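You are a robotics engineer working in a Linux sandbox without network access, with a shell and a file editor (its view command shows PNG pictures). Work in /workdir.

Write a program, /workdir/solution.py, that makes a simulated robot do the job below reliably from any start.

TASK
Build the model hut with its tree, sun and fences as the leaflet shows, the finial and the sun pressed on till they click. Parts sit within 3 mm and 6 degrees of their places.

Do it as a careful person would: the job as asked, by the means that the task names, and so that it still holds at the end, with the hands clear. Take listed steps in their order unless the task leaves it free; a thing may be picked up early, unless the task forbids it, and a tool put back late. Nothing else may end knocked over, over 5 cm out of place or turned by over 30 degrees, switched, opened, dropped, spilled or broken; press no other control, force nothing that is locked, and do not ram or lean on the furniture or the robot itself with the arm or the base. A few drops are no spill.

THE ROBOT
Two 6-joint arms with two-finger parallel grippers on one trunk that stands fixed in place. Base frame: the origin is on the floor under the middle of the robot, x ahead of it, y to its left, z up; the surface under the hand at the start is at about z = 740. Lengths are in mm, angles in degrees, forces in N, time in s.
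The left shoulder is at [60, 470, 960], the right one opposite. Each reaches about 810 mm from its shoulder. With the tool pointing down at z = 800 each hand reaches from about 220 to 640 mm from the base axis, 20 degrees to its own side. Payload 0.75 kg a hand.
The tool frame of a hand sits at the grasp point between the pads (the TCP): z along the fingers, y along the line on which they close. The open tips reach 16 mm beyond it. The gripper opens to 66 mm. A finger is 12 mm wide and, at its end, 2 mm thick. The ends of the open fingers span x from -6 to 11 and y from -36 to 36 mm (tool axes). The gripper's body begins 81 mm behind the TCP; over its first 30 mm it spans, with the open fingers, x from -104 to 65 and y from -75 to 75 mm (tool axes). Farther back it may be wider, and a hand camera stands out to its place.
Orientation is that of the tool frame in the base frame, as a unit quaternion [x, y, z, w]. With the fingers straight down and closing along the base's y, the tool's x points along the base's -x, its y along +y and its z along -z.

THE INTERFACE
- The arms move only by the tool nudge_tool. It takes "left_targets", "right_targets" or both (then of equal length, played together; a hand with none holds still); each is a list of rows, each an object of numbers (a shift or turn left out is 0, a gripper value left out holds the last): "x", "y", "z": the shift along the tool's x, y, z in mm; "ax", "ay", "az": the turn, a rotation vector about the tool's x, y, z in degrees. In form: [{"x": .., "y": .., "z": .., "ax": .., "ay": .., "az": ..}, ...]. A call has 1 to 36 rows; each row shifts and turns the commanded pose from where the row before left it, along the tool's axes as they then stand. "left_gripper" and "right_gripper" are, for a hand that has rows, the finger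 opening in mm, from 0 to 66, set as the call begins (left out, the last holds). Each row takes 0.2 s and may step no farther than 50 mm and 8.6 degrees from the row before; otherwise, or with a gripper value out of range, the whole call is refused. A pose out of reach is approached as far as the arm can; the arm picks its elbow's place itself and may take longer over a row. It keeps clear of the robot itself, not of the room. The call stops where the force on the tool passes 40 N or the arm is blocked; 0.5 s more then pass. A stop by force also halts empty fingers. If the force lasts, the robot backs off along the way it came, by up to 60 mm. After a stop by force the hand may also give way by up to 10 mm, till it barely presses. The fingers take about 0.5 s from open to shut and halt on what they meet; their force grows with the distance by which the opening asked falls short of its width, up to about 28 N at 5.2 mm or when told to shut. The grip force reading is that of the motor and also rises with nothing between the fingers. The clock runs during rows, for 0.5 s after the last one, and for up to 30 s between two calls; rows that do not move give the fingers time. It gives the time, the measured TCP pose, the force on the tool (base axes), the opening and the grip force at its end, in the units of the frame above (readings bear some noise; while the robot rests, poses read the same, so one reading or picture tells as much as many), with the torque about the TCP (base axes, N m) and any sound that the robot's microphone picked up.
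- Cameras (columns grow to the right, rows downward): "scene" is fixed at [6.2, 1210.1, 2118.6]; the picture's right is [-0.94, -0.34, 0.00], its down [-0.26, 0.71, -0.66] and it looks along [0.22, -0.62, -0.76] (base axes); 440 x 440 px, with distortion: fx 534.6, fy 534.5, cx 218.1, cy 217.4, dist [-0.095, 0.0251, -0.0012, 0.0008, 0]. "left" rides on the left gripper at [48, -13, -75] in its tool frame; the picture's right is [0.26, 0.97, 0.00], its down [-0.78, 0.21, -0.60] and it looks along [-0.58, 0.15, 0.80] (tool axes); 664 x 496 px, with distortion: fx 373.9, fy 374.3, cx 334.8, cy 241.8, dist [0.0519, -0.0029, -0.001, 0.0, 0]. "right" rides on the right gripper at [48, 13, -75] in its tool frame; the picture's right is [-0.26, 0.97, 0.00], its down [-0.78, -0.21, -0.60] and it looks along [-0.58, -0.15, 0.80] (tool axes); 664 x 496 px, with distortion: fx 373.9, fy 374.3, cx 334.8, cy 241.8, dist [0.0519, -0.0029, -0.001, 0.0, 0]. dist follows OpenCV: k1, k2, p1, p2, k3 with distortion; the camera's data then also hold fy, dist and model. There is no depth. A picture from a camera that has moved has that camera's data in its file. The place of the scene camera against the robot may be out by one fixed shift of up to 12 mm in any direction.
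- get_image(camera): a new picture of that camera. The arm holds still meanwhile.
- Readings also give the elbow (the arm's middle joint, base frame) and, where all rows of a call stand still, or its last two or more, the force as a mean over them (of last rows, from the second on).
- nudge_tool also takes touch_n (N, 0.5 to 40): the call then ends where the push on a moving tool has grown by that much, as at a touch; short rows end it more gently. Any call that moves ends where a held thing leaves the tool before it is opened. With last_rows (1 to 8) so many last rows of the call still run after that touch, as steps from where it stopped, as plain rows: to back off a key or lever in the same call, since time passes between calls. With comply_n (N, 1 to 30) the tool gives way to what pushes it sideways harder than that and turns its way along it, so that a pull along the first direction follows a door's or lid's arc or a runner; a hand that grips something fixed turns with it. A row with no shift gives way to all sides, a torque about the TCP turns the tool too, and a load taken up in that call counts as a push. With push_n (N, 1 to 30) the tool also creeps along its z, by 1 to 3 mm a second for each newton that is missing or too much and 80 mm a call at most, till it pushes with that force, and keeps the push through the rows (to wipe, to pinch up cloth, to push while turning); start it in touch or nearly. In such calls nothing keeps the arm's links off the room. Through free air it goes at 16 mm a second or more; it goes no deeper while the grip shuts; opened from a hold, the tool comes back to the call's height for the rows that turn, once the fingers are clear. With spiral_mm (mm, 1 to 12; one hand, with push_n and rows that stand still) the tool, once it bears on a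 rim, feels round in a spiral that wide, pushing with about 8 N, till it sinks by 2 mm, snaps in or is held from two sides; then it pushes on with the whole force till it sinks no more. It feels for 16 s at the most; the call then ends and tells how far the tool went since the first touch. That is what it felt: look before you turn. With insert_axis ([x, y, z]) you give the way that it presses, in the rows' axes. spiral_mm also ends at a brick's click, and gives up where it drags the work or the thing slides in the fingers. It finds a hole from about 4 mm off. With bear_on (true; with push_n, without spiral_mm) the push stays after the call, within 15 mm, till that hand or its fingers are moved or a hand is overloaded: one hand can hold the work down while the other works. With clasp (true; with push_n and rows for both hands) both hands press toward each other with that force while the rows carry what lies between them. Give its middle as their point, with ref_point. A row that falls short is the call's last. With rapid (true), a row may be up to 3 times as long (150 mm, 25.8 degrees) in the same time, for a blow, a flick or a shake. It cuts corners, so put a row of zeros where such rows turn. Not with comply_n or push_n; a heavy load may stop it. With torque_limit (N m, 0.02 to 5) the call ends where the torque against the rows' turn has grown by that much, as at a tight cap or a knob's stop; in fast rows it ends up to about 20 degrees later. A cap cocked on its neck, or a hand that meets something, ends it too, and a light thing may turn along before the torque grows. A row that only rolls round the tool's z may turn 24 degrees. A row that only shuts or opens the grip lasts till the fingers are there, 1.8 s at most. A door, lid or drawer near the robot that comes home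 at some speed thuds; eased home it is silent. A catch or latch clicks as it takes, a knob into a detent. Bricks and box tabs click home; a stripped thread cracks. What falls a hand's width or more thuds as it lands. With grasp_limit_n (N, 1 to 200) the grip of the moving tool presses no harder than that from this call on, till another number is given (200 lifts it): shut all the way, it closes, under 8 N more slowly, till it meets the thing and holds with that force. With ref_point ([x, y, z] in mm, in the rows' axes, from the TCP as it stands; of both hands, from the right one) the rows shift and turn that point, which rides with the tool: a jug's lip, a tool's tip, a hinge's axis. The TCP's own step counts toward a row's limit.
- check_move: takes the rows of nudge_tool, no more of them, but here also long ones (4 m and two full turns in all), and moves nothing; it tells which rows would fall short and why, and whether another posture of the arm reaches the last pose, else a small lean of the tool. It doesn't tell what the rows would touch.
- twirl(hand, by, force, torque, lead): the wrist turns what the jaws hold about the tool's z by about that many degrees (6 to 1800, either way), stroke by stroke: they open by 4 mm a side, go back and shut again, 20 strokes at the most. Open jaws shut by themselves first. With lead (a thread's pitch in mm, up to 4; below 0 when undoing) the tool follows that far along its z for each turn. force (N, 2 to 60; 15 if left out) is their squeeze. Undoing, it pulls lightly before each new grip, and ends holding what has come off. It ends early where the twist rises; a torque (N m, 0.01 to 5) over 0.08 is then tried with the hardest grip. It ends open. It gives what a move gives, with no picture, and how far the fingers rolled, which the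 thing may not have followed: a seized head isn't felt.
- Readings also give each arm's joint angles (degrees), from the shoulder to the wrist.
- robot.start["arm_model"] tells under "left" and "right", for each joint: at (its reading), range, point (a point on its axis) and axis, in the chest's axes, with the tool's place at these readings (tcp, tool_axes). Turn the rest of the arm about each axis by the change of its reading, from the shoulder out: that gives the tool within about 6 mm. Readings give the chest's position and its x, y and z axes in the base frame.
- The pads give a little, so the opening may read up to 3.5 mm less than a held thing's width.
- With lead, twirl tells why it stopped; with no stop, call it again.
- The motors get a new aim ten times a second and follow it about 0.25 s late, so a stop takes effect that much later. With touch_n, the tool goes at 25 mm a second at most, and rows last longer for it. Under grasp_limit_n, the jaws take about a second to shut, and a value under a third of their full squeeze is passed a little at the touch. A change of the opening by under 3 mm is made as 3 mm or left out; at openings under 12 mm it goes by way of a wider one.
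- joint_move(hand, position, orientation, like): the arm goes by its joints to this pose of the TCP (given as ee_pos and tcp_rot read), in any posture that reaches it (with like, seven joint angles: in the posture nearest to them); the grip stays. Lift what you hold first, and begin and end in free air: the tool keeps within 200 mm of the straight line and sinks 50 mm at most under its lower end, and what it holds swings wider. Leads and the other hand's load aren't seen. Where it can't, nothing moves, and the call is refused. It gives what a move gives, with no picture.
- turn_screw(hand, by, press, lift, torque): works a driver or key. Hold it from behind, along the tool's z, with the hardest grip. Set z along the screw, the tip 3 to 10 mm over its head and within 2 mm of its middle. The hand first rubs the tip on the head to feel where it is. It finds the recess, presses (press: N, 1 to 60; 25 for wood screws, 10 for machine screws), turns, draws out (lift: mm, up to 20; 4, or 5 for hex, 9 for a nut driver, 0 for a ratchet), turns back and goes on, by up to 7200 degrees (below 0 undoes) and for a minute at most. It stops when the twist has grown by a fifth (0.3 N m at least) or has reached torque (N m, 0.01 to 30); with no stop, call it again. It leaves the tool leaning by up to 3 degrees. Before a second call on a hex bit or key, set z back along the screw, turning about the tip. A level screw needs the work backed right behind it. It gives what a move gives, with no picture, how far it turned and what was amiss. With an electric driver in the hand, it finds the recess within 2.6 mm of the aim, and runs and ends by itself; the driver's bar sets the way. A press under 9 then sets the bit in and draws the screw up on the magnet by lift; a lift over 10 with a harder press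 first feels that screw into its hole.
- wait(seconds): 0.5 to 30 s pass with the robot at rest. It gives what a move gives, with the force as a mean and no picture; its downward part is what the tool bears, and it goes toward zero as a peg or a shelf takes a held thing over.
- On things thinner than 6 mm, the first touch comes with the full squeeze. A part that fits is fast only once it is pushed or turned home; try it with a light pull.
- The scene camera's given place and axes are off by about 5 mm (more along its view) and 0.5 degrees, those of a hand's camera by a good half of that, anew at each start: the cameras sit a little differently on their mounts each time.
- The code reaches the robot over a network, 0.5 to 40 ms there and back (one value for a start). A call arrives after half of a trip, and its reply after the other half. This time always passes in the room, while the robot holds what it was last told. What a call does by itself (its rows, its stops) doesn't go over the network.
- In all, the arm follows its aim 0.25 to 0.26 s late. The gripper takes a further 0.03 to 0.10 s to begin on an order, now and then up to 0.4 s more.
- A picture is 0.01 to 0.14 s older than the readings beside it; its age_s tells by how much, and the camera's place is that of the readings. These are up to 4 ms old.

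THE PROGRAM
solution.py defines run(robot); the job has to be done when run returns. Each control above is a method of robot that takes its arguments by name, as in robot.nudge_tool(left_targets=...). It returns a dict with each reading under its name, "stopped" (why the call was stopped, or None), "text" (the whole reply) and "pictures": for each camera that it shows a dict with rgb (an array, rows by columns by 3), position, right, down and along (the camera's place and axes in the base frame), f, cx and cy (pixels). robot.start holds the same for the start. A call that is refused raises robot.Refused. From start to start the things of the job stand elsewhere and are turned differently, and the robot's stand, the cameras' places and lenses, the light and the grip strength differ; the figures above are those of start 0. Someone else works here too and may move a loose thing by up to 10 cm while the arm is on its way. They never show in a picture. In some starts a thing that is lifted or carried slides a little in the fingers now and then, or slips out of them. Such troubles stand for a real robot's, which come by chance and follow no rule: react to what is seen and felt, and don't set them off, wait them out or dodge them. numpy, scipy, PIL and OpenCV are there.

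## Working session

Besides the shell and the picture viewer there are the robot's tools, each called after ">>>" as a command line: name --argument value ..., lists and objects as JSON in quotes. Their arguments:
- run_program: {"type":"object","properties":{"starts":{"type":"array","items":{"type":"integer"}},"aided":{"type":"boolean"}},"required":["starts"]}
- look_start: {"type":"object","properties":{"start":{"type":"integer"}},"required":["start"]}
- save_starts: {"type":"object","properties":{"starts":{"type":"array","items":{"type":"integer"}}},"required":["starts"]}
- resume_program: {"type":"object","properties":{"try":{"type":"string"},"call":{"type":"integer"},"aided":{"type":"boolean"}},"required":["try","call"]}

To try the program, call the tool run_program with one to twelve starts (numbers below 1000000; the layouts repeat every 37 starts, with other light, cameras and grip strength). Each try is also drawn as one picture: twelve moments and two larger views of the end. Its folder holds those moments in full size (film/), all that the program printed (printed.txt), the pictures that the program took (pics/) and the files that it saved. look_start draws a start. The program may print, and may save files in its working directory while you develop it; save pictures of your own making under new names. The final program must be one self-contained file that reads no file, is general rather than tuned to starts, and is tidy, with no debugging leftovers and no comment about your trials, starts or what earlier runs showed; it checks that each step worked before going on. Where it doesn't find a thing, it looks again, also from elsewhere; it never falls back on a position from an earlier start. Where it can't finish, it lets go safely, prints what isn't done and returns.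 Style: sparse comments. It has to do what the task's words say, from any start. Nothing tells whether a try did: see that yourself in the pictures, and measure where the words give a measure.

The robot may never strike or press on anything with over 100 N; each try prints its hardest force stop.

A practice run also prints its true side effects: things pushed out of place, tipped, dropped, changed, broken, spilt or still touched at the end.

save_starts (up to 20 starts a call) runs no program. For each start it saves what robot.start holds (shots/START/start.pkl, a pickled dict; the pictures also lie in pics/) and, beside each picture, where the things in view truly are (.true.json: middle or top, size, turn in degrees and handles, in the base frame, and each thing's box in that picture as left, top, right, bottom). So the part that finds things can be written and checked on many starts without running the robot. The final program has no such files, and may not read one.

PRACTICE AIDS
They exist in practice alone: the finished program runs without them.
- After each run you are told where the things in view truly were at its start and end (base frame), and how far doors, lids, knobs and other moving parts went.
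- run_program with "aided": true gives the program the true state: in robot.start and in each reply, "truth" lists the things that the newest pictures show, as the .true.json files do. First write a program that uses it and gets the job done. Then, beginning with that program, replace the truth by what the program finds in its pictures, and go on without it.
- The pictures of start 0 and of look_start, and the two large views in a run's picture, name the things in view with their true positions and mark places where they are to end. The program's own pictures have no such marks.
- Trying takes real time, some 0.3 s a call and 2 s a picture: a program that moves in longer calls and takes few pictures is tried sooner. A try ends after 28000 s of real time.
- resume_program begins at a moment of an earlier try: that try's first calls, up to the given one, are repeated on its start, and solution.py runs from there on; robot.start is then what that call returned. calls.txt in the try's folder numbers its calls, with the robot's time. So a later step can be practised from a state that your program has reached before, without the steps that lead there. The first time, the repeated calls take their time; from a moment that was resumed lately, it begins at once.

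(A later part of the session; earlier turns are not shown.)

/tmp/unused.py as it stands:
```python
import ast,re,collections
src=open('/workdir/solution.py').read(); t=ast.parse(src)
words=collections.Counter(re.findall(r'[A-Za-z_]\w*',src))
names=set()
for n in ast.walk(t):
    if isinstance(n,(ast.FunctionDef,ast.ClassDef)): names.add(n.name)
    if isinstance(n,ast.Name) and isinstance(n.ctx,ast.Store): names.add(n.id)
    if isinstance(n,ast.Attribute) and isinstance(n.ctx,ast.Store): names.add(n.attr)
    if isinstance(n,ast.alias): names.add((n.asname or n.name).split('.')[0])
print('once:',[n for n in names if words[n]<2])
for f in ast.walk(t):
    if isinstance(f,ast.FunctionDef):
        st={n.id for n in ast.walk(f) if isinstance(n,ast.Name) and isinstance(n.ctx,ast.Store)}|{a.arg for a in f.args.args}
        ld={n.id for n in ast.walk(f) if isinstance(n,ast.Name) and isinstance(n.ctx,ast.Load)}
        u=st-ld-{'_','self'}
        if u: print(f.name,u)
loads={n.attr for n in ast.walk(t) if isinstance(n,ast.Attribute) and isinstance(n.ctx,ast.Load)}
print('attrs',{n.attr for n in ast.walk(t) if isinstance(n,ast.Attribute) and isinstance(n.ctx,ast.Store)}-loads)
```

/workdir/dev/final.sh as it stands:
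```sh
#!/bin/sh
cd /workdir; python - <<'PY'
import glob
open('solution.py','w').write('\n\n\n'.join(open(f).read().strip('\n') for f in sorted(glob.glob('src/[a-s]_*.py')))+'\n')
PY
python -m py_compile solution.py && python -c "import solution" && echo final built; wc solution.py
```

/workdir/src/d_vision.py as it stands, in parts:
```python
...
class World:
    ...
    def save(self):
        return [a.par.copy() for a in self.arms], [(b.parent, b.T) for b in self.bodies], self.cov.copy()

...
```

```bash
cd /workdir; dev/final.sh; cmp solution.py final_054.py && echo same; python /tmp/unused.py; awk 'length>135{print FNR": "length}' solution.py; grep -n "print\|open(\|pickle\|truth" solution.py; diff final_053.py solution.py
```

```text
final built
  2512  15858 125166 solution.py
same
once: []
attrs set()
2488:                print('The %s hand stays where it is: %s.' % (arm.side, trouble))
2499:        print('Not done: %s.' % '; '.join(faults) if faults else 'The model is built.')
2509:            print('Looking again: %s.' % trouble)
671a672,673
> # Where a picture is overexposed, warm colours turn yellower and paler.
> BLEACHED = {'red': (19, 32, 0.2, 0.6, 0, 9), 'wood': (40, 66, 0.04, 0.24, 0, 9)}
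716a719,721
>     def within(self, box):
>         return cv2.inRange(self.hsv, np.array(box[::2], float), np.array(box[1::2], float)) // 255
> 
725,726c730,732
<             boxes = np.array(COLOURS[colour], float)
<             self.masks[colour] = np.max([cv2.inRange(self.hsv, box[::2].copy(), box[1::2].copy()) for box in boxes], 0) // 255
---
>             self.masks[colour] = np.max([self.within(box) for box in COLOURS[colour]], 0)
>             if colour in BLEACHED:
>                 self.masks[colour] |= self.within(BLEACHED[colour]) & (self.smooth.max(2) > 248)
1094c1100
<     def attempt(self, picture, body, T, sigma):
---
>     def attempt(self, picture, body, T, sigma, by_edges=None):
1098c1104
<         support = self.align(picture, [body]).get(body, 0)
---
>         support = self.align(picture, [body], by_edges).get(body, 0)
1117c1123
<     def best_place(self, pictures, box, z, colours, yaws, side, open_behind=False):
---
>     def best_place(self, pictures, box, z, colours, yaws, allowed, open_behind=False):
1127c1133
<             score = cv2.filter2D(votes, -1, template, borderType=cv2.BORDER_CONSTANT) - 1e4 * (grid[1] * side < 0)
---
>             score = np.where(allowed(*grid), cv2.filter2D(votes, -1, template, borderType=cv2.BORDER_CONSTANT), -np.inf)
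1134c1140
<             search = TABLE + 26, {'lawn': 2}, range(0, 180, 5), 0
---
>             search = TABLE + 26, {'lawn': 2}, range(0, 180, 5), lambda x, y: True
1137c1143
<             search = TABLE + 18, colours, range(-30, 31, 3), pictures[0].arm.sign
---
>             search = TABLE + 18, colours, range(-30, 31, 3), lambda x, y: y * pictures[0].arm.sign >= 0
1142,1143c1148,1153
<         results = [self.attempt(picture, board, T, FLAT * (doubt, doubt, 0, 0, 0, 4)) for T in guesses for picture in pictures
<                    if picture.inside(picture.project(T[None, :3, 3]), 20).all() and (board.T is None or T[:3, 0] @ board.T[:3, 0] > 0)]
---
>         tries = [(picture, T) for T in guesses for picture in pictures
>                  if picture.inside(picture.project(T[None, :3, 3]), 20).all() and (board.T is None or T[:3, 0] @ board.T[:3, 0] > 0)]
>         results = []
>         for by_edges in (None, board):
>             if all(support < board.kind.seen + 0.1 for support, _ in results):
>                 results += [self.attempt(picture, board, T, FLAT * (doubt, doubt, 0, 0, 0, 4), by_edges) for picture, T in tries]
1148a1159,1163
>         lawn, left, right = (board.pose()[:3, 3] for board in self.boards)
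> 
>         def behind_lawn(x, y):
>             return (x > lawn[0]) & (y > right[1]) & (y < left[1])
> 
1150c1165
<         self.leaflet = LEAFLET, self.best_place(pictures, front_strip, TABLE, {'white': 2}, range(-20, 21, 2), 0, True)
---
>         self.leaflet = LEAFLET, self.best_place(pictures, front_strip, TABLE, {'white': 2}, range(-20, 21, 2), behind_lawn, True)
```

>>> run_program --starts '[600,603,606,609,612,615,618,621,624,627,630,633]'

```text
start 600: the program ran to its end; ended at 1548 s after 851 calls; force stops 0; side effects: none; picture: runs/059_start600/film.png
truly, at the start (base frame, mm): model lawn middle [430.0, -12.0, 753.0], turned 80.0 degrees; grooved corner post middle [302.0, 379.0, 789.0], turned -90.0 degrees; grooved corner post middle [302.0, 323.0, 789.0], turned -90.0 degrees; grooved corner post middle [302.0, 267.0, 789.0], turned -90.0 degrees; grooved corner post middle [302.0, 211.0, 789.0], turned -90.0 degrees; door wall middle [440.0, 350.0, 783.0], turned -90.0 degrees; window wall middle [440.0, 240.0, 783.0], turned -90.0 degrees; plain wall middle [515.0, 350.0, 783.0], turned -90.0 degrees; plain wall middle [515.0, 240.0, 783.0], turned -90.0 degrees; picket fence middle [368.0, 350.0, 770.0], turned -90.0 degrees; picket fence middle [368.0, 240.0, 770.0], turned -90.0 degrees; large roof tier middle [484.0, -299.0, 772.0], turned -90.0 degrees; medium roof tier middle [330.0, -291.0, 776.0], turned -90.0 degrees; small roof tier middle [312.0, -419.0, 775.0], turned -90.0 degrees; tree trunk middle [402.0, -445.0, 801.0], turned -90.0 degrees; large tree crown middle [460.0, -433.0, 769.0], turned -90.0 degrees
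truly, at the end (base frame, mm): model lawn middle [331.0, -6.0, 753.0], turned 86.0 degrees; grooved corner post middle [350.0, -72.0, 795.0], turned 86.0 degrees; grooved corner post middle [266.0, -66.0, 795.0], turned -5.0 degrees; plain wall middle [309.0, -69.0, 801.0], turned -5.0 degrees; picket fence middle [405.0, -90.0, 778.0], turned 86.0 degrees; picket fence middle [414.0, 22.0, 778.0], turned -94.0 degrees; large roof tier middle [312.0, -27.0, 850.0], turned -63.0 degrees; medium roof tier middle [312.0, -26.0, 875.0], turned -49.0 degrees; small roof tier middle [312.0, -26.0, 897.0], turned -77.0 degrees; tree trunk middle [300.0, 105.0, 809.0], turned -133.0 degrees; large tree crown middle [300.0, 105.0, 839.0], turned -94.0 degrees; small tree crown middle [300.0, 105.0, 863.0], turned -138.0 degrees; sun pole middle [249.0, -129.0, 829.0], turned -150.0 degrees; roof finial middle [312.0, -26.0, 912.0], turned 25.0 degrees; wooden sun middle [249.0, -129.0, 909.0], turned -104.0 degrees; hut roof board middle [410.0, -345.0, 749.0], turned -90.0 degrees
The model is built.

start 603: the program ran to its end; ended at 1796 s after 945 calls; force stops 0; side effects: none; picture: runs/059_start603/film.png
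truly, at the start (base frame, mm): model lawn middle [455.0, 115.0, 753.0], turned -8.0 degrees; grooved corner post middle [347.0, 496.0, 789.0], turned -86.0 degrees; grooved corner post middle [351.0, 440.0, 789.0], turned -86.0 degrees; grooved corner post middle [354.0, 384.0, 789.0], turned -86.0 degrees; grooved corner post middle [358.0, 328.0, 789.0], turned -86.0 degrees; door wall middle [487.0, 476.0, 783.0], turned -86.0 degrees; window wall middle [494.0, 366.0, 783.0], turned -86.0 degrees; plain wall middle [561.0, 481.0, 783.0], turned -86.0 degrees; plain wall middle [569.0, 371.0, 783.0], turned -86.0 degrees; picket fence middle [415.0, 471.0, 770.0], turned -86.0 degrees; picket fence middle [422.0, 361.0, 770.0], turned -86.0 degrees; large roof tier middle [545.0, -182.0, 772.0], turned -98.0 degrees; medium roof tier middle [394.0, -153.0, 776.0], turned -98.0 degrees; small roof tier middle [359.0, -278.0, 775.0], turned -98.0 degrees; tree trunk middle [444.0, -316.0, 801.0], turned -98.0 degrees; large tree crown middle [504.0, -311.0, 769.0], turned -98.0 degrees
truly, at the end (base frame, mm): model lawn middle [403.0, 157.0, 753.0], turned -7.0 degrees; grooved corner post middle [421.0, 131.0, 795.0], turned 83.0 degrees; grooved corner post middle [337.0, 141.0, 795.0], turned -7.0 degrees; grooved corner post middle [430.0, 215.0, 795.0], turned 173.0 degrees; grooved corner post middle [347.0, 225.0, 795.0], turned -97.0 degrees; door wall middle [378.0, 136.0, 801.0], turned -7.0 degrees; window wall middle [425.0, 173.0, 801.0], turned 83.0 degrees; plain wall middle [341.0, 182.0, 801.0], turned -97.0 degrees; plain wall middle [388.0, 220.0, 801.0], turned 174.0 degrees; picket fence middle [317.0, 87.0, 778.0], turned -7.0 degrees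; picket fence middle [428.0, 74.0, 778.0], turned 173.0 degrees; large roof tier middle [383.0, 177.0, 850.0], turned -138.0 degrees; medium roof tier middle [382.0, 177.0, 875.0], turned 170.0 degrees; small roof tier middle [383.0, 177.0, 897.0], turned 38.0 degrees; small tree crown middle [515.0, 184.0, 863.0], turned 157.0 degrees; sun pole middle [284.0, 244.0, 829.0], turned -126.0 degrees
The model is built.

start 606: the program ran to its end; ended at 1690 s after 924 calls; force stops 0; side effects: none; picture: runs/059_start606/film.png
truly, at the start (base frame, mm): model lawn middle [441.0, -11.0, 753.0], turned -3.0 degrees; grooved corner post middle [340.0, 400.0, 789.0], turned -81.0 degrees; grooved corner post middle [349.0, 345.0, 789.0], turned -81.0 degrees; grooved corner post middle [358.0, 289.0, 789.0], turned -81.0 degrees; grooved corner post middle [367.0, 234.0, 789.0], turned -81.0 degrees; door wall middle [481.0, 393.0, 783.0], turned -81.0 degrees; window wall middle [498.0, 284.0, 783.0], turned -81.0 degrees; plain wall middle [555.0, 405.0, 783.0], turned -81.0 degrees; plain wall middle [572.0, 296.0, 783.0], turned -81.0 degrees; picket fence middle [410.0, 382.0, 770.0], turned -81.0 degrees; picket fence middle [427.0, 273.0, 770.0], turned -81.0 degrees; large roof tier middle [537.0, -253.0, 772.0], turned -89.0 degrees; medium roof tier middle [383.0, -248.0, 776.0], turned -89.0 degrees; small roof tier middle [368.0, -376.0, 775.0], turned -89.0 degrees; tree trunk middle [459.0, -401.0, 801.0], turned -89.0 degrees; large tree crown middle [516.0, -387.0, 769.0], turned -89.0 degrees
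truly, at the end (base frame, mm): model lawn middle [410.0, 50.0, 753.0], turned -3.0 degrees; grooved corner post middle [433.0, 109.0, 795.0], turned 177.0 degrees; grooved corner post middle [349.0, 113.0, 795.0], turned -93.0 degrees; plain wall middle [347.0, 71.0, 801.0], turned -93.0 degrees; plain wall middle [391.0, 111.0, 801.0], turned 177.0 degrees; picket fence middle [328.0, -27.0, 778.0], turned -3.0 degrees; large roof tier middle [389.0, 70.0, 850.0], turned -62.0 degrees; medium roof tier middle [389.0, 70.0, 875.0], turned -18.0 degrees; small roof tier middle [389.0, 70.0, 897.0], turned -168.0 degrees; sun pole middle [286.0, 128.0, 829.0], turned -126.0 degrees; roof finial middle [389.0, 70.0, 912.0], turned 57.0 degrees; wooden sun middle [286.0, 128.0, 909.0], turned 22.0 degrees; hut wall board middle [461.0, 334.0, 749.0], turned -81.0 degrees; hut roof board middle [464.0, -300.0, 749.0], turned -89.0 degrees
The model is built.

start 609: the program ran to its end; ended at 1627 s after 886 calls; force stops 0; side effects: none; picture: runs/059_start609/film.png
truly, at the start (base frame, mm): model lawn middle [478.0, 56.0, 753.0], turned -85.0 degrees; grooved corner post middle [334.0, 515.0, 789.0], turned -85.0 degrees; grooved corner post middle [339.0, 459.0, 789.0], turned -85.0 degrees; grooved corner post middle [344.0, 403.0, 789.0], turned -85.0 degrees; grooved corner post middle [350.0, 348.0, 789.0], turned -85.0 degrees; door wall middle [474.0, 499.0, 783.0], turned -85.0 degrees; window wall middle [484.0, 390.0, 783.0], turned -85.0 degrees; plain wall middle [549.0, 506.0, 783.0], turned -85.0 degrees; plain wall middle [559.0, 397.0, 783.0], turned -85.0 degrees; picket fence middle [402.0, 492.0, 770.0], turned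 -85.0 degrees; picket fence middle [413.0, 383.0, 770.0], turned -85.0 degrees; large roof tier middle [534.0, -199.0, 772.0], turned -90.0 degrees; medium roof tier middle [380.0, -191.0, 776.0], turned -90.0 degrees; small roof tier middle [362.0, -319.0, 775.0], turned -90.0 degrees; large tree crown middle [512.0, -382.0, 763.0], turned -52.0 degrees; small tree crown middle [648.0, -302.0, 753.0], turned -94.0 degrees
truly, at the end (base frame, mm): model lawn middle [367.0, 57.0, 753.0], turned -83.0 degrees; grooved corner post middle [346.0, 33.0, 795.0], turned 7.0 degrees; grooved corner post middle [335.0, 117.0, 795.0], turned -83.0 degrees; grooved corner post middle [418.0, 128.0, 795.0], turned -172.0 degrees; plain wall middle [377.0, 123.0, 801.0], turned 8.0 degrees; picket fence middle [278.0, 123.0, 778.0], turned -83.0 degrees; picket fence middle [292.0, 13.0, 778.0], turned -83.0 degrees; large roof tier middle [384.0, 81.0, 850.0], turned -53.0 degrees; medium roof tier middle [384.0, 81.0, 875.0], turned -174.0 degrees; small roof tier middle [384.0, 81.0, 897.0], turned -159.0 degrees; large tree crown middle [421.0, -45.0, 839.0], turned 87.0 degrees; small tree crown middle [421.0, -45.0, 863.0], turned -56.0 degrees; sun pole middle [422.0, 193.0, 829.0], turned -112.0 degrees; roof finial middle [384.0, 81.0, 912.0], turned 67.0 degrees; hut wall board middle [450.0, 441.0, 749.0], turned -85.0 degrees; hut roof board middle [460.0, -245.0, 749.0], turned -90.0 degrees
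The model is built.

start 612: the program ran to its end; ended at 2035 s after 1112 calls; force stops 1, the hardest at 40 N; side effects: none; picture: runs/059_start612/film.png
truly, at the start (base frame, mm): model lawn middle [489.0, 29.0, 753.0], turned -93.0 degrees; grooved corner post middle [346.0, 443.0, 789.0], turned -88.0 degrees; grooved corner post middle [348.0, 387.0, 789.0], turned -88.0 degrees; grooved corner post middle [351.0, 331.0, 789.0], turned -88.0 degrees; grooved corner post middle [353.0, 275.0, 789.0], turned -88.0 degrees; door wall middle [485.0, 419.0, 783.0], turned -88.0 degrees; window wall middle [489.0, 309.0, 783.0], turned -88.0 degrees; plain wall middle [560.0, 422.0, 783.0], turned -88.0 degrees; plain wall middle [564.0, 312.0, 783.0], turned -88.0 degrees; picket fence middle [413.0, 416.0, 770.0], turned -88.0 degrees; picket fence middle [417.0, 306.0, 770.0], turned -88.0 degrees; large roof tier middle [551.0, -263.0, 772.0], turned -97.0 degrees; medium roof tier middle [399.0, -236.0, 776.0], turned -97.0 degrees; small roof tier middle [330.0, -394.0, 775.0], turned -93.0 degrees; tree trunk middle [452.0, -398.0, 801.0], turned -97.0 degrees; large tree crown middle [511.0, -393.0, 769.0], turned -97.0 degrees
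truly, at the end (base frame, mm): model lawn middle [468.0, 47.0, 753.0], turned -100.0 degrees; grooved corner post middle [440.0, 31.0, 795.0], turned -10.0 degrees; grooved corner post middle [455.0, 114.0, 795.0], turned -100.0 degrees; grooved corner post middle [538.0, 100.0, 795.0], turned 170.0 degrees; door wall middle [448.0, 72.0, 801.0], turned -100.0 degrees; window wall middle [481.0, 24.0, 801.0], turned 170.0 degrees; plain wall middle [497.0, 107.0, 801.0], turned -10.0 degrees; picket fence middle [402.0, 137.0, 778.0], turned -100.0 degrees; picket fence middle [383.0, 27.0, 778.0], turned 80.0 degrees; large roof tier middle [490.0, 64.0, 850.0], turned 6.0 degrees; medium roof tier middle [491.0, 65.0, 876.0], turned 36.0 degrees; small roof tier middle [490.0, 65.0, 898.0], turned 46.0 degrees; large tree crown middle [489.0, -66.0, 839.0], turned -80.0 degrees; small tree crown middle [489.0, -66.0, 863.0], turned -106.0 degrees; sun pole middle [561.0, 161.0, 829.0], turned -127.0 degrees; roof finial middle [490.0, 65.0, 912.0], turned 66.0 degrees
Looking again: the large crown is not where it was.
Looking again: the sun cannot be brought to its seat.
The model is built.

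start 615: the program ran to its end; ended at 1601 s after 883 calls; force stops 0; side effects: none; picture: runs/059_start615/film.png
truly, at the start (base frame, mm): model lawn middle [399.0, 65.0, 753.0], turned -92.0 degrees; grooved corner post middle [313.0, 481.0, 789.0], turned -97.0 degrees; grooved corner post middle [306.0, 426.0, 789.0], turned -97.0 degrees; grooved corner post middle [299.0, 370.0, 789.0], turned -97.0 degrees; grooved corner post middle [293.0, 314.0, 789.0], turned -97.0 degrees; door wall middle [446.0, 436.0, 783.0], turned -97.0 degrees; window wall middle [433.0, 327.0, 783.0], turned -97.0 degrees; plain wall middle [521.0, 427.0, 783.0], turned -97.0 degrees; plain wall middle [508.0, 318.0, 783.0], turned -97.0 degrees; picket fence middle [375.0, 445.0, 770.0], turned -97.0 degrees; picket fence middle [362.0, 335.0, 770.0], turned -97.0 degrees; large roof tier middle [496.0, -185.0, 772.0], turned -88.0 degrees; medium roof tier middle [342.0, -183.0, 776.0], turned -88.0 degrees; small roof tier middle [323.0, -339.0, 775.0], turned 55.0 degrees; tree trunk middle [420.0, -334.0, 801.0], turned -88.0 degrees; large tree crown middle [477.0, -320.0, 769.0], turned -88.0 degrees
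truly, at the end (base frame, mm): model lawn middle [319.0, 64.0, 753.0], turned -90.0 degrees; grooved corner post middle [295.0, 44.0, 795.0], turned 0.0 degrees; grooved corner post middle [294.0, 129.0, 795.0], turned -90.0 degrees; grooved corner post middle [379.0, 129.0, 795.0], turned -180.0 degrees; door wall middle [295.0, 86.0, 801.0], turned -90.0 degrees; plain wall middle [337.0, 128.0, 801.0], turned 0.0 degrees; picket fence middle [238.0, 141.0, 778.0], turned -90.0 degrees; picket fence middle [239.0, 29.0, 778.0], turned 90.0 degrees; large roof tier middle [337.0, 85.0, 850.0], turned -47.0 degrees; medium roof tier middle [337.0, 85.0, 876.0], turned 58.0 degrees; small roof tier middle [336.0, 85.0, 898.0], turned -36.0 degrees; large tree crown middle [360.0, -44.0, 839.0], turned -44.0 degrees; small tree crown middle [360.0, -43.0, 863.0], turned -91.0 degrees; sun pole middle [390.0, 193.0, 829.0], turned -134.0 degrees; roof finial middle [336.0, 85.0, 912.0], turned 14.0 degrees; hut wall board middle [408.0, 386.0, 749.0], turned -97.0 degrees
The model is built.

start 618: the program ran to its end; ended at 1837 s after 1010 calls; force stops 0; side effects: none; picture: runs/059_start618/film.png
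truly, at the start (base frame, mm): model lawn middle [463.0, 160.0, 753.0], turned -13.0 degrees; grooved corner post middle [331.0, 616.0, 789.0], turned -88.0 degrees; grooved corner post middle [333.0, 560.0, 789.0], turned -88.0 degrees; grooved corner post middle [335.0, 504.0, 789.0], turned -88.0 degrees; grooved corner post middle [337.0, 448.0, 789.0], turned -88.0 degrees; door wall middle [470.0, 593.0, 783.0], turned -88.0 degrees; window wall middle [474.0, 483.0, 783.0], turned -88.0 degrees; plain wall middle [545.0, 595.0, 783.0], turned -88.0 degrees; plain wall middle [549.0, 486.0, 783.0], turned -88.0 degrees; picket fence middle [398.0, 590.0, 770.0], turned -88.0 degrees; picket fence middle [402.0, 480.0, 770.0], turned -88.0 degrees; large roof tier middle [536.0, -76.0, 772.0], turned -91.0 degrees; medium roof tier middle [382.0, -66.0, 776.0], turned -91.0 degrees; small roof tier middle [363.0, -194.0, 775.0], turned -91.0 degrees; tree trunk middle [453.0, -221.0, 801.0], turned -91.0 degrees; large tree crown middle [511.0, -210.0, 769.0], turned -91.0 degrees
truly, at the end (base frame, mm): model lawn middle [432.0, 201.0, 753.0], turned -11.0 degrees; grooved corner post middle [447.0, 173.0, 795.0], turned 79.0 degrees; grooved corner post middle [364.0, 189.0, 795.0], turned -11.0 degrees; door wall middle [406.0, 181.0, 801.0], turned -12.0 degrees; picket fence middle [340.0, 137.0, 778.0], turned 169.0 degrees; picket fence middle [450.0, 115.0, 778.0], turned 169.0 degrees; large roof tier middle [414.0, 222.0, 850.0], turned 3.0 degrees; medium roof tier middle [414.0, 222.0, 875.0], turned -56.0 degrees; small roof tier middle [414.0, 222.0, 897.0], turned -41.0 degrees; tree trunk middle [545.0, 219.0, 809.0], turned -40.0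 degrees; large tree crown middle [546.0, 220.0, 839.0], turned -11.0 degrees; small tree crown middle [546.0, 220.0, 863.0], turned -47.0 degrees; sun pole middle [320.0, 296.0, 829.0], turned -71.0 degrees; roof finial middle [414.0, 222.0, 912.0], turned 64.0 degrees; wooden sun middle [320.0, 296.0, 909.0], turned 145.0 degrees; hut wall board middle [442.0, 536.0, 749.0], turned -88.0 degrees
The model is built.

start 621: the program ran to its end; ended at 1531 s after 843 calls; force stops 0; side effects: none; picture: runs/059_start621/film.png
truly, at the start (base frame, mm): model lawn middle [459.0, 95.0, 753.0], turned -163.0 degrees; grooved corner post middle [364.0, 546.0, 789.0], turned -97.0 degrees; grooved corner post middle [357.0, 491.0, 789.0], turned -97.0 degrees; grooved corner post middle [349.0, 435.0, 789.0], turned -97.0 degrees; grooved corner post middle [342.0, 380.0, 789.0], turned -97.0 degrees; door wall middle [497.0, 500.0, 783.0], turned -97.0 degrees; window wall middle [483.0, 391.0, 783.0], turned -97.0 degrees; plain wall middle [571.0, 490.0, 783.0], turned -97.0 degrees; plain wall middle [557.0, 381.0, 783.0], turned -97.0 degrees; picket fence middle [426.0, 509.0, 770.0], turned -97.0 degrees; picket fence middle [411.0, 400.0, 770.0], turned -97.0 degrees; large roof tier middle [530.0, -153.0, 772.0], turned -88.0 degrees; medium roof tier middle [376.0, -151.0, 776.0], turned -88.0 degrees; small roof tier middle [363.0, -280.0, 775.0], turned -88.0 degrees; tree trunk middle [454.0, -302.0, 801.0], turned -88.0 degrees; large tree crown middle [511.0, -288.0, 769.0], turned -88.0 degrees
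truly, at the end (base frame, mm): model lawn middle [425.0, 136.0, 753.0], turned -162.0 degrees; grooved corner post middle [399.0, 153.0, 795.0], turned -72.0 degrees; grooved corner post middle [479.0, 179.0, 795.0], turned -162.0 degrees; grooved corner post middle [425.0, 73.0, 795.0], turned 18.0 degrees; grooved corner post middle [505.0, 99.0, 795.0], turned 109.0 degrees; door wall middle [439.0, 166.0, 801.0], turned 18.0 degrees; window wall middle [412.0, 113.0, 801.0], turned 108.0 degrees; plain wall middle [492.0, 138.0, 801.0], turned -72.0 degrees; plain wall middle [465.0, 86.0, 801.0], turned -162.0 degrees; picket fence middle [474.0, 236.0, 778.0], turned 18.0 degrees; picket fence middle [369.0, 201.0, 778.0], turned 18.0 degrees; large roof tier middle [452.0, 126.0, 850.0], turned -103.0 degrees; medium roof tier middle [452.0, 126.0, 875.0], turned 34.0 degrees; small roof tier middle [452.0, 125.0, 897.0], turned 33.0 degrees; tree trunk middle [335.0, 65.0, 809.0], turned -55.0 degrees; large tree crown middle [335.0, 65.0, 839.0], turned -59.0 degrees
The model is built.

start 624: the program ran to its end; ended at 1774 s after 974 calls; force stops 0; side effects: none; picture: runs/059_start624/film.png
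truly, at the start (base frame, mm): model lawn middle [438.0, -41.0, 753.0], turned -83.0 degrees; grooved corner post middle [335.0, 358.0, 789.0], turned -83.0 degrees; grooved corner post middle [342.0, 302.0, 789.0], turned -83.0 degrees; grooved corner post middle [349.0, 247.0, 789.0], turned -83.0 degrees; grooved corner post middle [356.0, 191.0, 789.0], turned -83.0 degrees; door wall middle [475.0, 347.0, 783.0], turned -83.0 degrees; window wall middle [490.0, 238.0, 783.0], turned -83.0 degrees; plain wall middle [550.0, 357.0, 783.0], turned -83.0 degrees; plain wall middle [564.0, 248.0, 783.0], turned -83.0 degrees; picket fence middle [404.0, 338.0, 770.0], turned -83.0 degrees; picket fence middle [418.0, 229.0, 770.0], turned -83.0 degrees; large roof tier middle [534.0, -299.0, 772.0], turned -90.0 degrees; medium roof tier middle [380.0, -291.0, 776.0], turned -90.0 degrees; small roof tier middle [362.0, -419.0, 775.0], turned -90.0 degrees; tree trunk middle [452.0, -445.0, 801.0], turned -90.0 degrees; large tree crown middle [510.0, -433.0, 769.0], turned -90.0 degrees
truly, at the end (base frame, mm): model lawn middle [358.0, -1.0, 753.0], turned -83.0 degrees; grooved corner post middle [335.0, -24.0, 795.0], turned 7.0 degrees; grooved corner post middle [325.0, 60.0, 795.0], turned -83.0 degrees; grooved corner post middle [410.0, 70.0, 795.0], turned -173.0 degrees; plain wall middle [368.0, 65.0, 801.0], turned 6.0 degrees; picket fence middle [269.0, 67.0, 778.0], turned -83.0 degrees; picket fence middle [282.0, -44.0, 778.0], turned 97.0 degrees; large roof tier middle [374.0, 24.0, 851.0], turned -119.0 degrees; medium roof tier middle [375.0, 24.0, 876.0], turned -13.0 degrees; small roof tier middle [375.0, 24.0, 898.0], turned 78.0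 degrees; large tree crown middle [411.0, -104.0, 839.0], turned -56.0 degrees; small tree crown middle [411.0, -104.0, 863.0], turned -24.0 degrees; sun pole middle [414.0, 135.0, 829.0], turned -100.0 degrees; roof finial middle [375.0, 24.0, 912.0], turned 5.0 degrees; hut roof board middle [460.0, -345.0, 749.0], turned -90.0 degrees; hut wall board middle [453.0, 289.0, 749.0], turned -83.0 degrees
Looking again: the large roof slipped out of the fingers.
The model is built.

start 627: the program ran to its end; ended at 1858 s after 986 calls; force stops 0; side effects: none; picture: runs/059_start627/film.png
truly, at the start (base frame, mm): model lawn middle [519.0, 162.0, 753.0], turned -94.0 degrees; grooved corner post middle [344.0, 589.0, 789.0], turned -87.0 degrees; grooved corner post middle [346.0, 533.0, 789.0], turned -87.0 degrees; grooved corner post middle [349.0, 477.0, 789.0], turned -87.0 degrees; grooved corner post middle [352.0, 421.0, 789.0], turned -87.0 degrees; door wall middle [483.0, 567.0, 783.0], turned -87.0 degrees; window wall middle [488.0, 457.0, 783.0], turned -87.0 degrees; plain wall middle [558.0, 570.0, 783.0], turned -87.0 degrees; plain wall middle [563.0, 460.0, 783.0], turned -87.0 degrees; picket fence middle [411.0, 563.0, 770.0], turned -87.0 degrees; picket fence middle [416.0, 453.0, 770.0], turned -87.0 degrees; large roof tier middle [537.0, -111.0, 772.0], turned -95.0 degrees; medium roof tier middle [384.0, -90.0, 776.0], turned -95.0 degrees; small roof tier middle [352.0, -237.0, 775.0], turned -101.0 degrees; tree trunk middle [444.0, -250.0, 801.0], turned -95.0 degrees; large tree crown middle [503.0, -242.0, 769.0], turned -95.0 degrees
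truly, at the end (base frame, mm): model lawn middle [442.0, 173.0, 753.0], turned -127.0 degrees; grooved corner post middle [411.0, 172.0, 795.0], turned -37.0 degrees; grooved corner post middle [462.0, 239.0, 795.0], turned -127.0 degrees; door wall middle [437.0, 205.0, 801.0], turned 53.0 degrees; plain wall middle [495.0, 214.0, 801.0], turned -37.0 degrees; picket fence middle [426.0, 284.0, 778.0], turned 53.0 degrees; picket fence middle [358.0, 194.0, 778.0], turned 53.0 degrees; large roof tier middle [470.0, 181.0, 850.0], turned -69.0 degrees; medium roof tier middle [470.0, 181.0, 875.0], turned -83.0 degrees; small roof tier middle [471.0, 180.0, 897.0], turned -64.0 degrees; small tree crown middle [409.0, 63.0, 863.0], turned -161.0 degrees; sun pole middle [577.0, 232.0, 829.0], turned -127.0 degrees; roof finial middle [471.0, 180.0, 912.0], turned 65.0 degrees; wooden sun middle [577.0, 232.0, 909.0], turned -91.0 degrees; hut wall board middle [459.0, 511.0, 749.0], turned -87.0 degrees
Looking again: the large crown is not where it was.
The model is built.

start 630: the program ran to its end; ended at 1468 s after 824 calls; force stops 0; side effects: none; picture: runs/059_start630/film.png
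truly, at the start (base frame, mm): model lawn middle [521.0, -7.0, 753.0], turned -88.0 degrees; grooved corner post middle [391.0, 382.0, 789.0], turned -92.0 degrees; grooved corner post middle [389.0, 326.0, 789.0], turned -92.0 degrees; grooved corner post middle [386.0, 270.0, 789.0], turned -92.0 degrees; grooved corner post middle [384.0, 214.0, 789.0], turned -92.0 degrees; door wall middle [528.0, 347.0, 783.0], turned -92.0 degrees; window wall middle [523.0, 237.0, 783.0], turned -92.0 degrees; plain wall middle [603.0, 344.0, 783.0], turned -92.0 degrees; plain wall middle [598.0, 234.0, 783.0], turned -92.0 degrees; picket fence middle [456.0, 350.0, 770.0], turned -92.0 degrees; picket fence middle [451.0, 240.0, 770.0], turned -92.0 degrees; large roof tier middle [584.0, -315.0, 772.0], turned -89.0 degrees; medium roof tier middle [430.0, -309.0, 776.0], turned -89.0 degrees; small roof tier middle [414.0, -437.0, 775.0], turned -89.0 degrees; tree trunk middle [504.0, -462.0, 801.0], turned -89.0 degrees; large tree crown middle [562.0, -449.0, 769.0], turned -89.0 degrees
truly, at the end (base frame, mm): model lawn middle [412.0, -5.0, 753.0], turned -86.0 degrees; grooved corner post middle [390.0, -27.0, 795.0], turned 4.0 degrees; grooved corner post middle [383.0, 58.0, 795.0], turned -86.0 degrees; grooved corner post middle [474.0, -21.0, 795.0], turned 94.0 degrees; grooved corner post middle [468.0, 64.0, 795.0], turned -176.0 degrees; door wall middle [387.0, 15.0, 801.0], turned -86.0 degrees; window wall middle [432.0, -24.0, 801.0], turned -176.0 degrees; plain wall middle [426.0, 60.0, 801.0], turned 4.0 degrees; picket fence middle [327.0, 67.0, 778.0], turned -86.0 degrees; picket fence middle [335.0, -45.0, 778.0], turned -86.0 degrees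; large roof tier middle [430.0, 18.0, 850.0], turned -57.0 degrees; medium roof tier middle [429.0, 18.0, 875.0], turned -11.0 degrees; small roof tier middle [429.0, 18.0, 897.0], turned 34.0 degrees; tree trunk middle [460.0, -110.0, 809.0], turned -57.0 degrees; large tree crown middle [460.0, -110.0, 839.0], turned -41.0 degrees; small tree crown middle [460.0, -110.0, 863.0], turned -56.0 degrees
The model is built.

start 633: the program ran to its end; ended at 1450 s after 800 calls; force stops 0; side effects: none; picture: runs/059_start633/film.png
truly, at the start (base frame, mm): model lawn middle [514.0, 46.0, 753.0], turned -89.0 degrees; grooved corner post middle [385.0, 435.0, 789.0], turned -85.0 degrees; grooved corner post middle [390.0, 379.0, 789.0], turned -85.0 degrees; grooved corner post middle [395.0, 323.0, 789.0], turned -85.0 degrees; grooved corner post middle [400.0, 268.0, 789.0], turned -85.0 degrees; door wall middle [525.0, 418.0, 783.0], turned -85.0 degrees; window wall middle [535.0, 309.0, 783.0], turned -85.0 degrees; plain wall middle [600.0, 425.0, 783.0], turned -85.0 degrees; plain wall middle [610.0, 315.0, 783.0], turned -85.0 degrees; picket fence middle [454.0, 412.0, 770.0], turned -85.0 degrees; picket fence middle [464.0, 302.0, 770.0], turned -85.0 degrees; large roof tier middle [584.0, -249.0, 772.0], turned -90.0 degrees; medium roof tier middle [430.0, -241.0, 776.0], turned -90.0 degrees; small roof tier middle [412.0, -369.0, 775.0], turned -90.0 degrees; tree trunk middle [502.0, -395.0, 801.0], turned -90.0 degrees; large tree crown middle [560.0, -383.0, 769.0], turned -90.0 degrees
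truly, at the end (base frame, mm): model lawn middle [402.0, 27.0, 753.0], turned -88.0 degrees; grooved corner post middle [379.0, 6.0, 795.0], turned 2.0 degrees; grooved corner post middle [376.0, 91.0, 795.0], turned -88.0 degrees; grooved corner post middle [460.0, 93.0, 795.0], turned -178.0 degrees; door wall middle [378.0, 49.0, 801.0], turned -88.0 degrees; plain wall middle [419.0, 92.0, 801.0], turned 1.0 degrees; picket fence middle [320.0, 102.0, 778.0], turned -88.0 degrees; picket fence middle [323.0, -9.0, 778.0], turned 92.0 degrees; large roof tier middle [420.0, 49.0, 851.0], turned -60.0 degrees; medium roof tier middle [420.0, 49.0, 876.0], turned -105.0 degrees; small roof tier middle [420.0, 49.0, 898.0], turned -164.0 degrees; tree trunk middle [446.0, -80.0, 809.0], turned -57.0 degrees; large tree crown middle [446.0, -80.0, 839.0], turned -59.0 degrees; small tree crown middle [446.0, -80.0, 863.0], turned 109.0 degrees; sun pole middle [470.0, 157.0, 829.0], turned -104.0 degrees; roof finial middle [420.0, 49.0, 912.0], turned 61.0 degrees
The model is built.
```

```bash
cd /workdir && cmp solution.py final_054.py && echo same && wc -l solution.py && ls runs | grep '^059' && ls runs/059_start612 && for d in runs/059_*; do echo "== $d"; cat $d/printed.txt | tail -n 8; done
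```

```text
same
2512 solution.py
059_start600
059_start603
059_start606
059_start609
059_start612
059_start615
059_start618
059_start621
059_start624
059_start627
059_start630
059_start633
calls.txt
film
film.png
pics
printed.txt
solution.py
== runs/059_start600
The model is built.
== runs/059_start603
The model is built.
== runs/059_start606
The model is built.
== runs/059_start609
The model is built.
== runs/059_start612
Looking again: the large crown is not where it was.
Looking again: the sun cannot be brought to its seat.
The model is built.
== runs/059_start615
The model is built.
== runs/059_start618
The model is built.
== runs/059_start621
The model is built.
== runs/059_start624
Looking again: the large roof slipped out of the fingers.
The model is built.
== runs/059_start627
Looking again: the large crown is not where it was.
The model is built.
== runs/059_start630
The model is built.
== runs/059_start633
The model is built.
```

View /workdir/runs/059_start612/film.png

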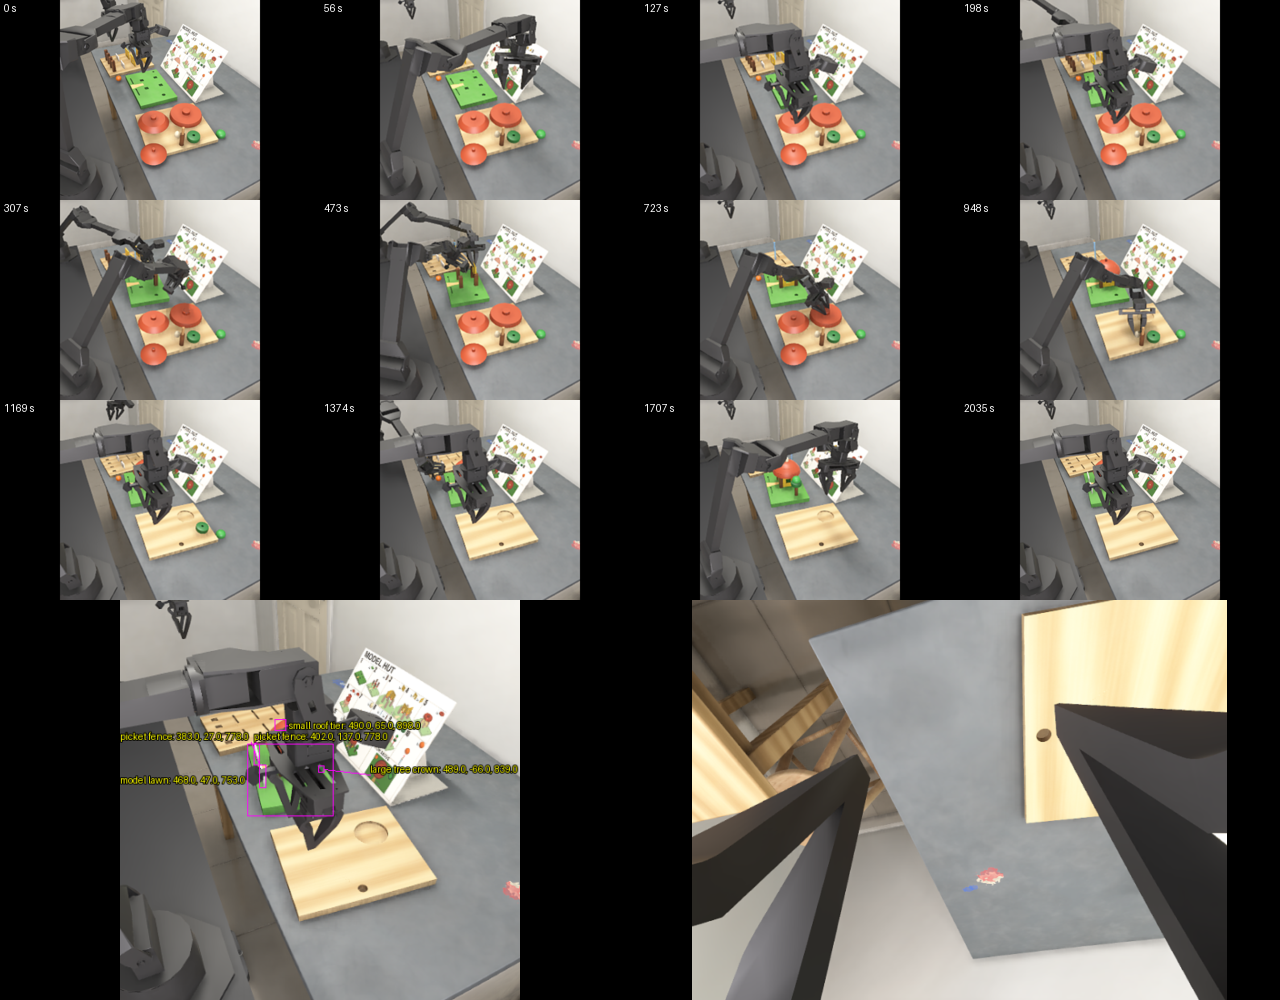

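```bash
cd /workdir && for d in runs/059_*; do echo "== $d $(ls $d/pics | grep -c png)"; ls $d/pics | grep png | tail -n 4 | tr '\n' ' '; echo; done; tail -n 12 runs/059_start612/calls.txt | cut -c1-220; grep -ci click runs/059_*/calls.txt; ls runs/059_start612/film
```

```text
== runs/059_start600 182
899_left.png 902_left.png 907_right.png 910_right.png 
== runs/059_start603 211
988_left.png 991_left.png 994_left.png 997_left.png 
== runs/059_start606 201
974_right.png 977_right.png 980_right.png 983_right.png 
== runs/059_start609 193
934_left.png 937_left.png 940_left.png 943_left.png 
== runs/059_start612 251
986_right.png 989_right.png 994_left.png 997_left.png 
== runs/059_start615 193
933_left.png 936_left.png 940_left.png 943_left.png 
== runs/059_start618 223
977_left.png 983_left.png 989_right.png 990_left.png 
== runs/059_start621 187
891_left.png 894_left.png 897_left.png 900_left.png 
== runs/059_start624 225
990_left.png 993_right.png 994_left.png 999_left.png 
== runs/059_start627 224
985_left.png 991_left.png 997_right.png 998_left.png 
== runs/059_start630 182
869_right.png 872_right.png 878_left.png 881_left.png 
== runs/059_start633 175
845_right.png 849_right.png 854_left.png 857_left.png 
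1101 2013.9 s get_image
1102 2015.0 s joint_move
1103 2019.4 s nudge_tool
1104 2019.4 s get_image
1105 2021.0 s joint_move
1106 2024.6 s nudge_tool
1107 2024.6 s get_image
1108 2025.8 s joint_move
1109 2030.2 s nudge_tool
1110 2030.2 s get_image
1111 2032.1 s joint_move
1112 2035.3 s nudge_tool
runs/059_start600/calls.txt:0
runs/059_start603/calls.txt:0
runs/059_start606/calls.txt:0
runs/059_start609/calls.txt:0
runs/059_start612/calls.txt:0
runs/059_start615/calls.txt:0
runs/059_start618/calls.txt:0
runs/059_start621/calls.txt:0
runs/059_start624/calls.txt:0
runs/059_start627/calls.txt:0
runs/059_start630/calls.txt:0
runs/059_start633/calls.txt:0
00_0s.png
01_56s.png
02_127s.png
03_198s.png
04_307s.png
05_473s.png
06_723s.png
07_948s.png
08_1169s.png
09_1374s.png
10_1707s.png
11_2035s.png
```

```bash
cd /workdir && mkdir -p /tmp/chk && python3 - <<'E'
import glob,os
from PIL import Image,ImageDraw
ds=sorted(glob.glob('runs/059_*'))
for k in range(3):
    W,H=443,331
    im=Image.new('RGB',(W*4,H*4))
    for r,d in enumerate(ds[k*4:k*4+4]):
        ps=sorted(glob.glob(d+'/pics/*.png'),key=lambda p:int(os.path.basename(p).split('_')[0]))[-4:]
        for c,p in enumerate(ps):
            t=Image.open(p).convert('RGB').resize((W,H))
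            ImageDraw.Draw(t).text((4,4),d[-3:]+' '+os.path.basename(p),fill=(255,0,255))
            im.paste(t,(c*W,r*H))
    im.save(f'/tmp/chk/end{k}.png')
E
```

```text
(no output)
```

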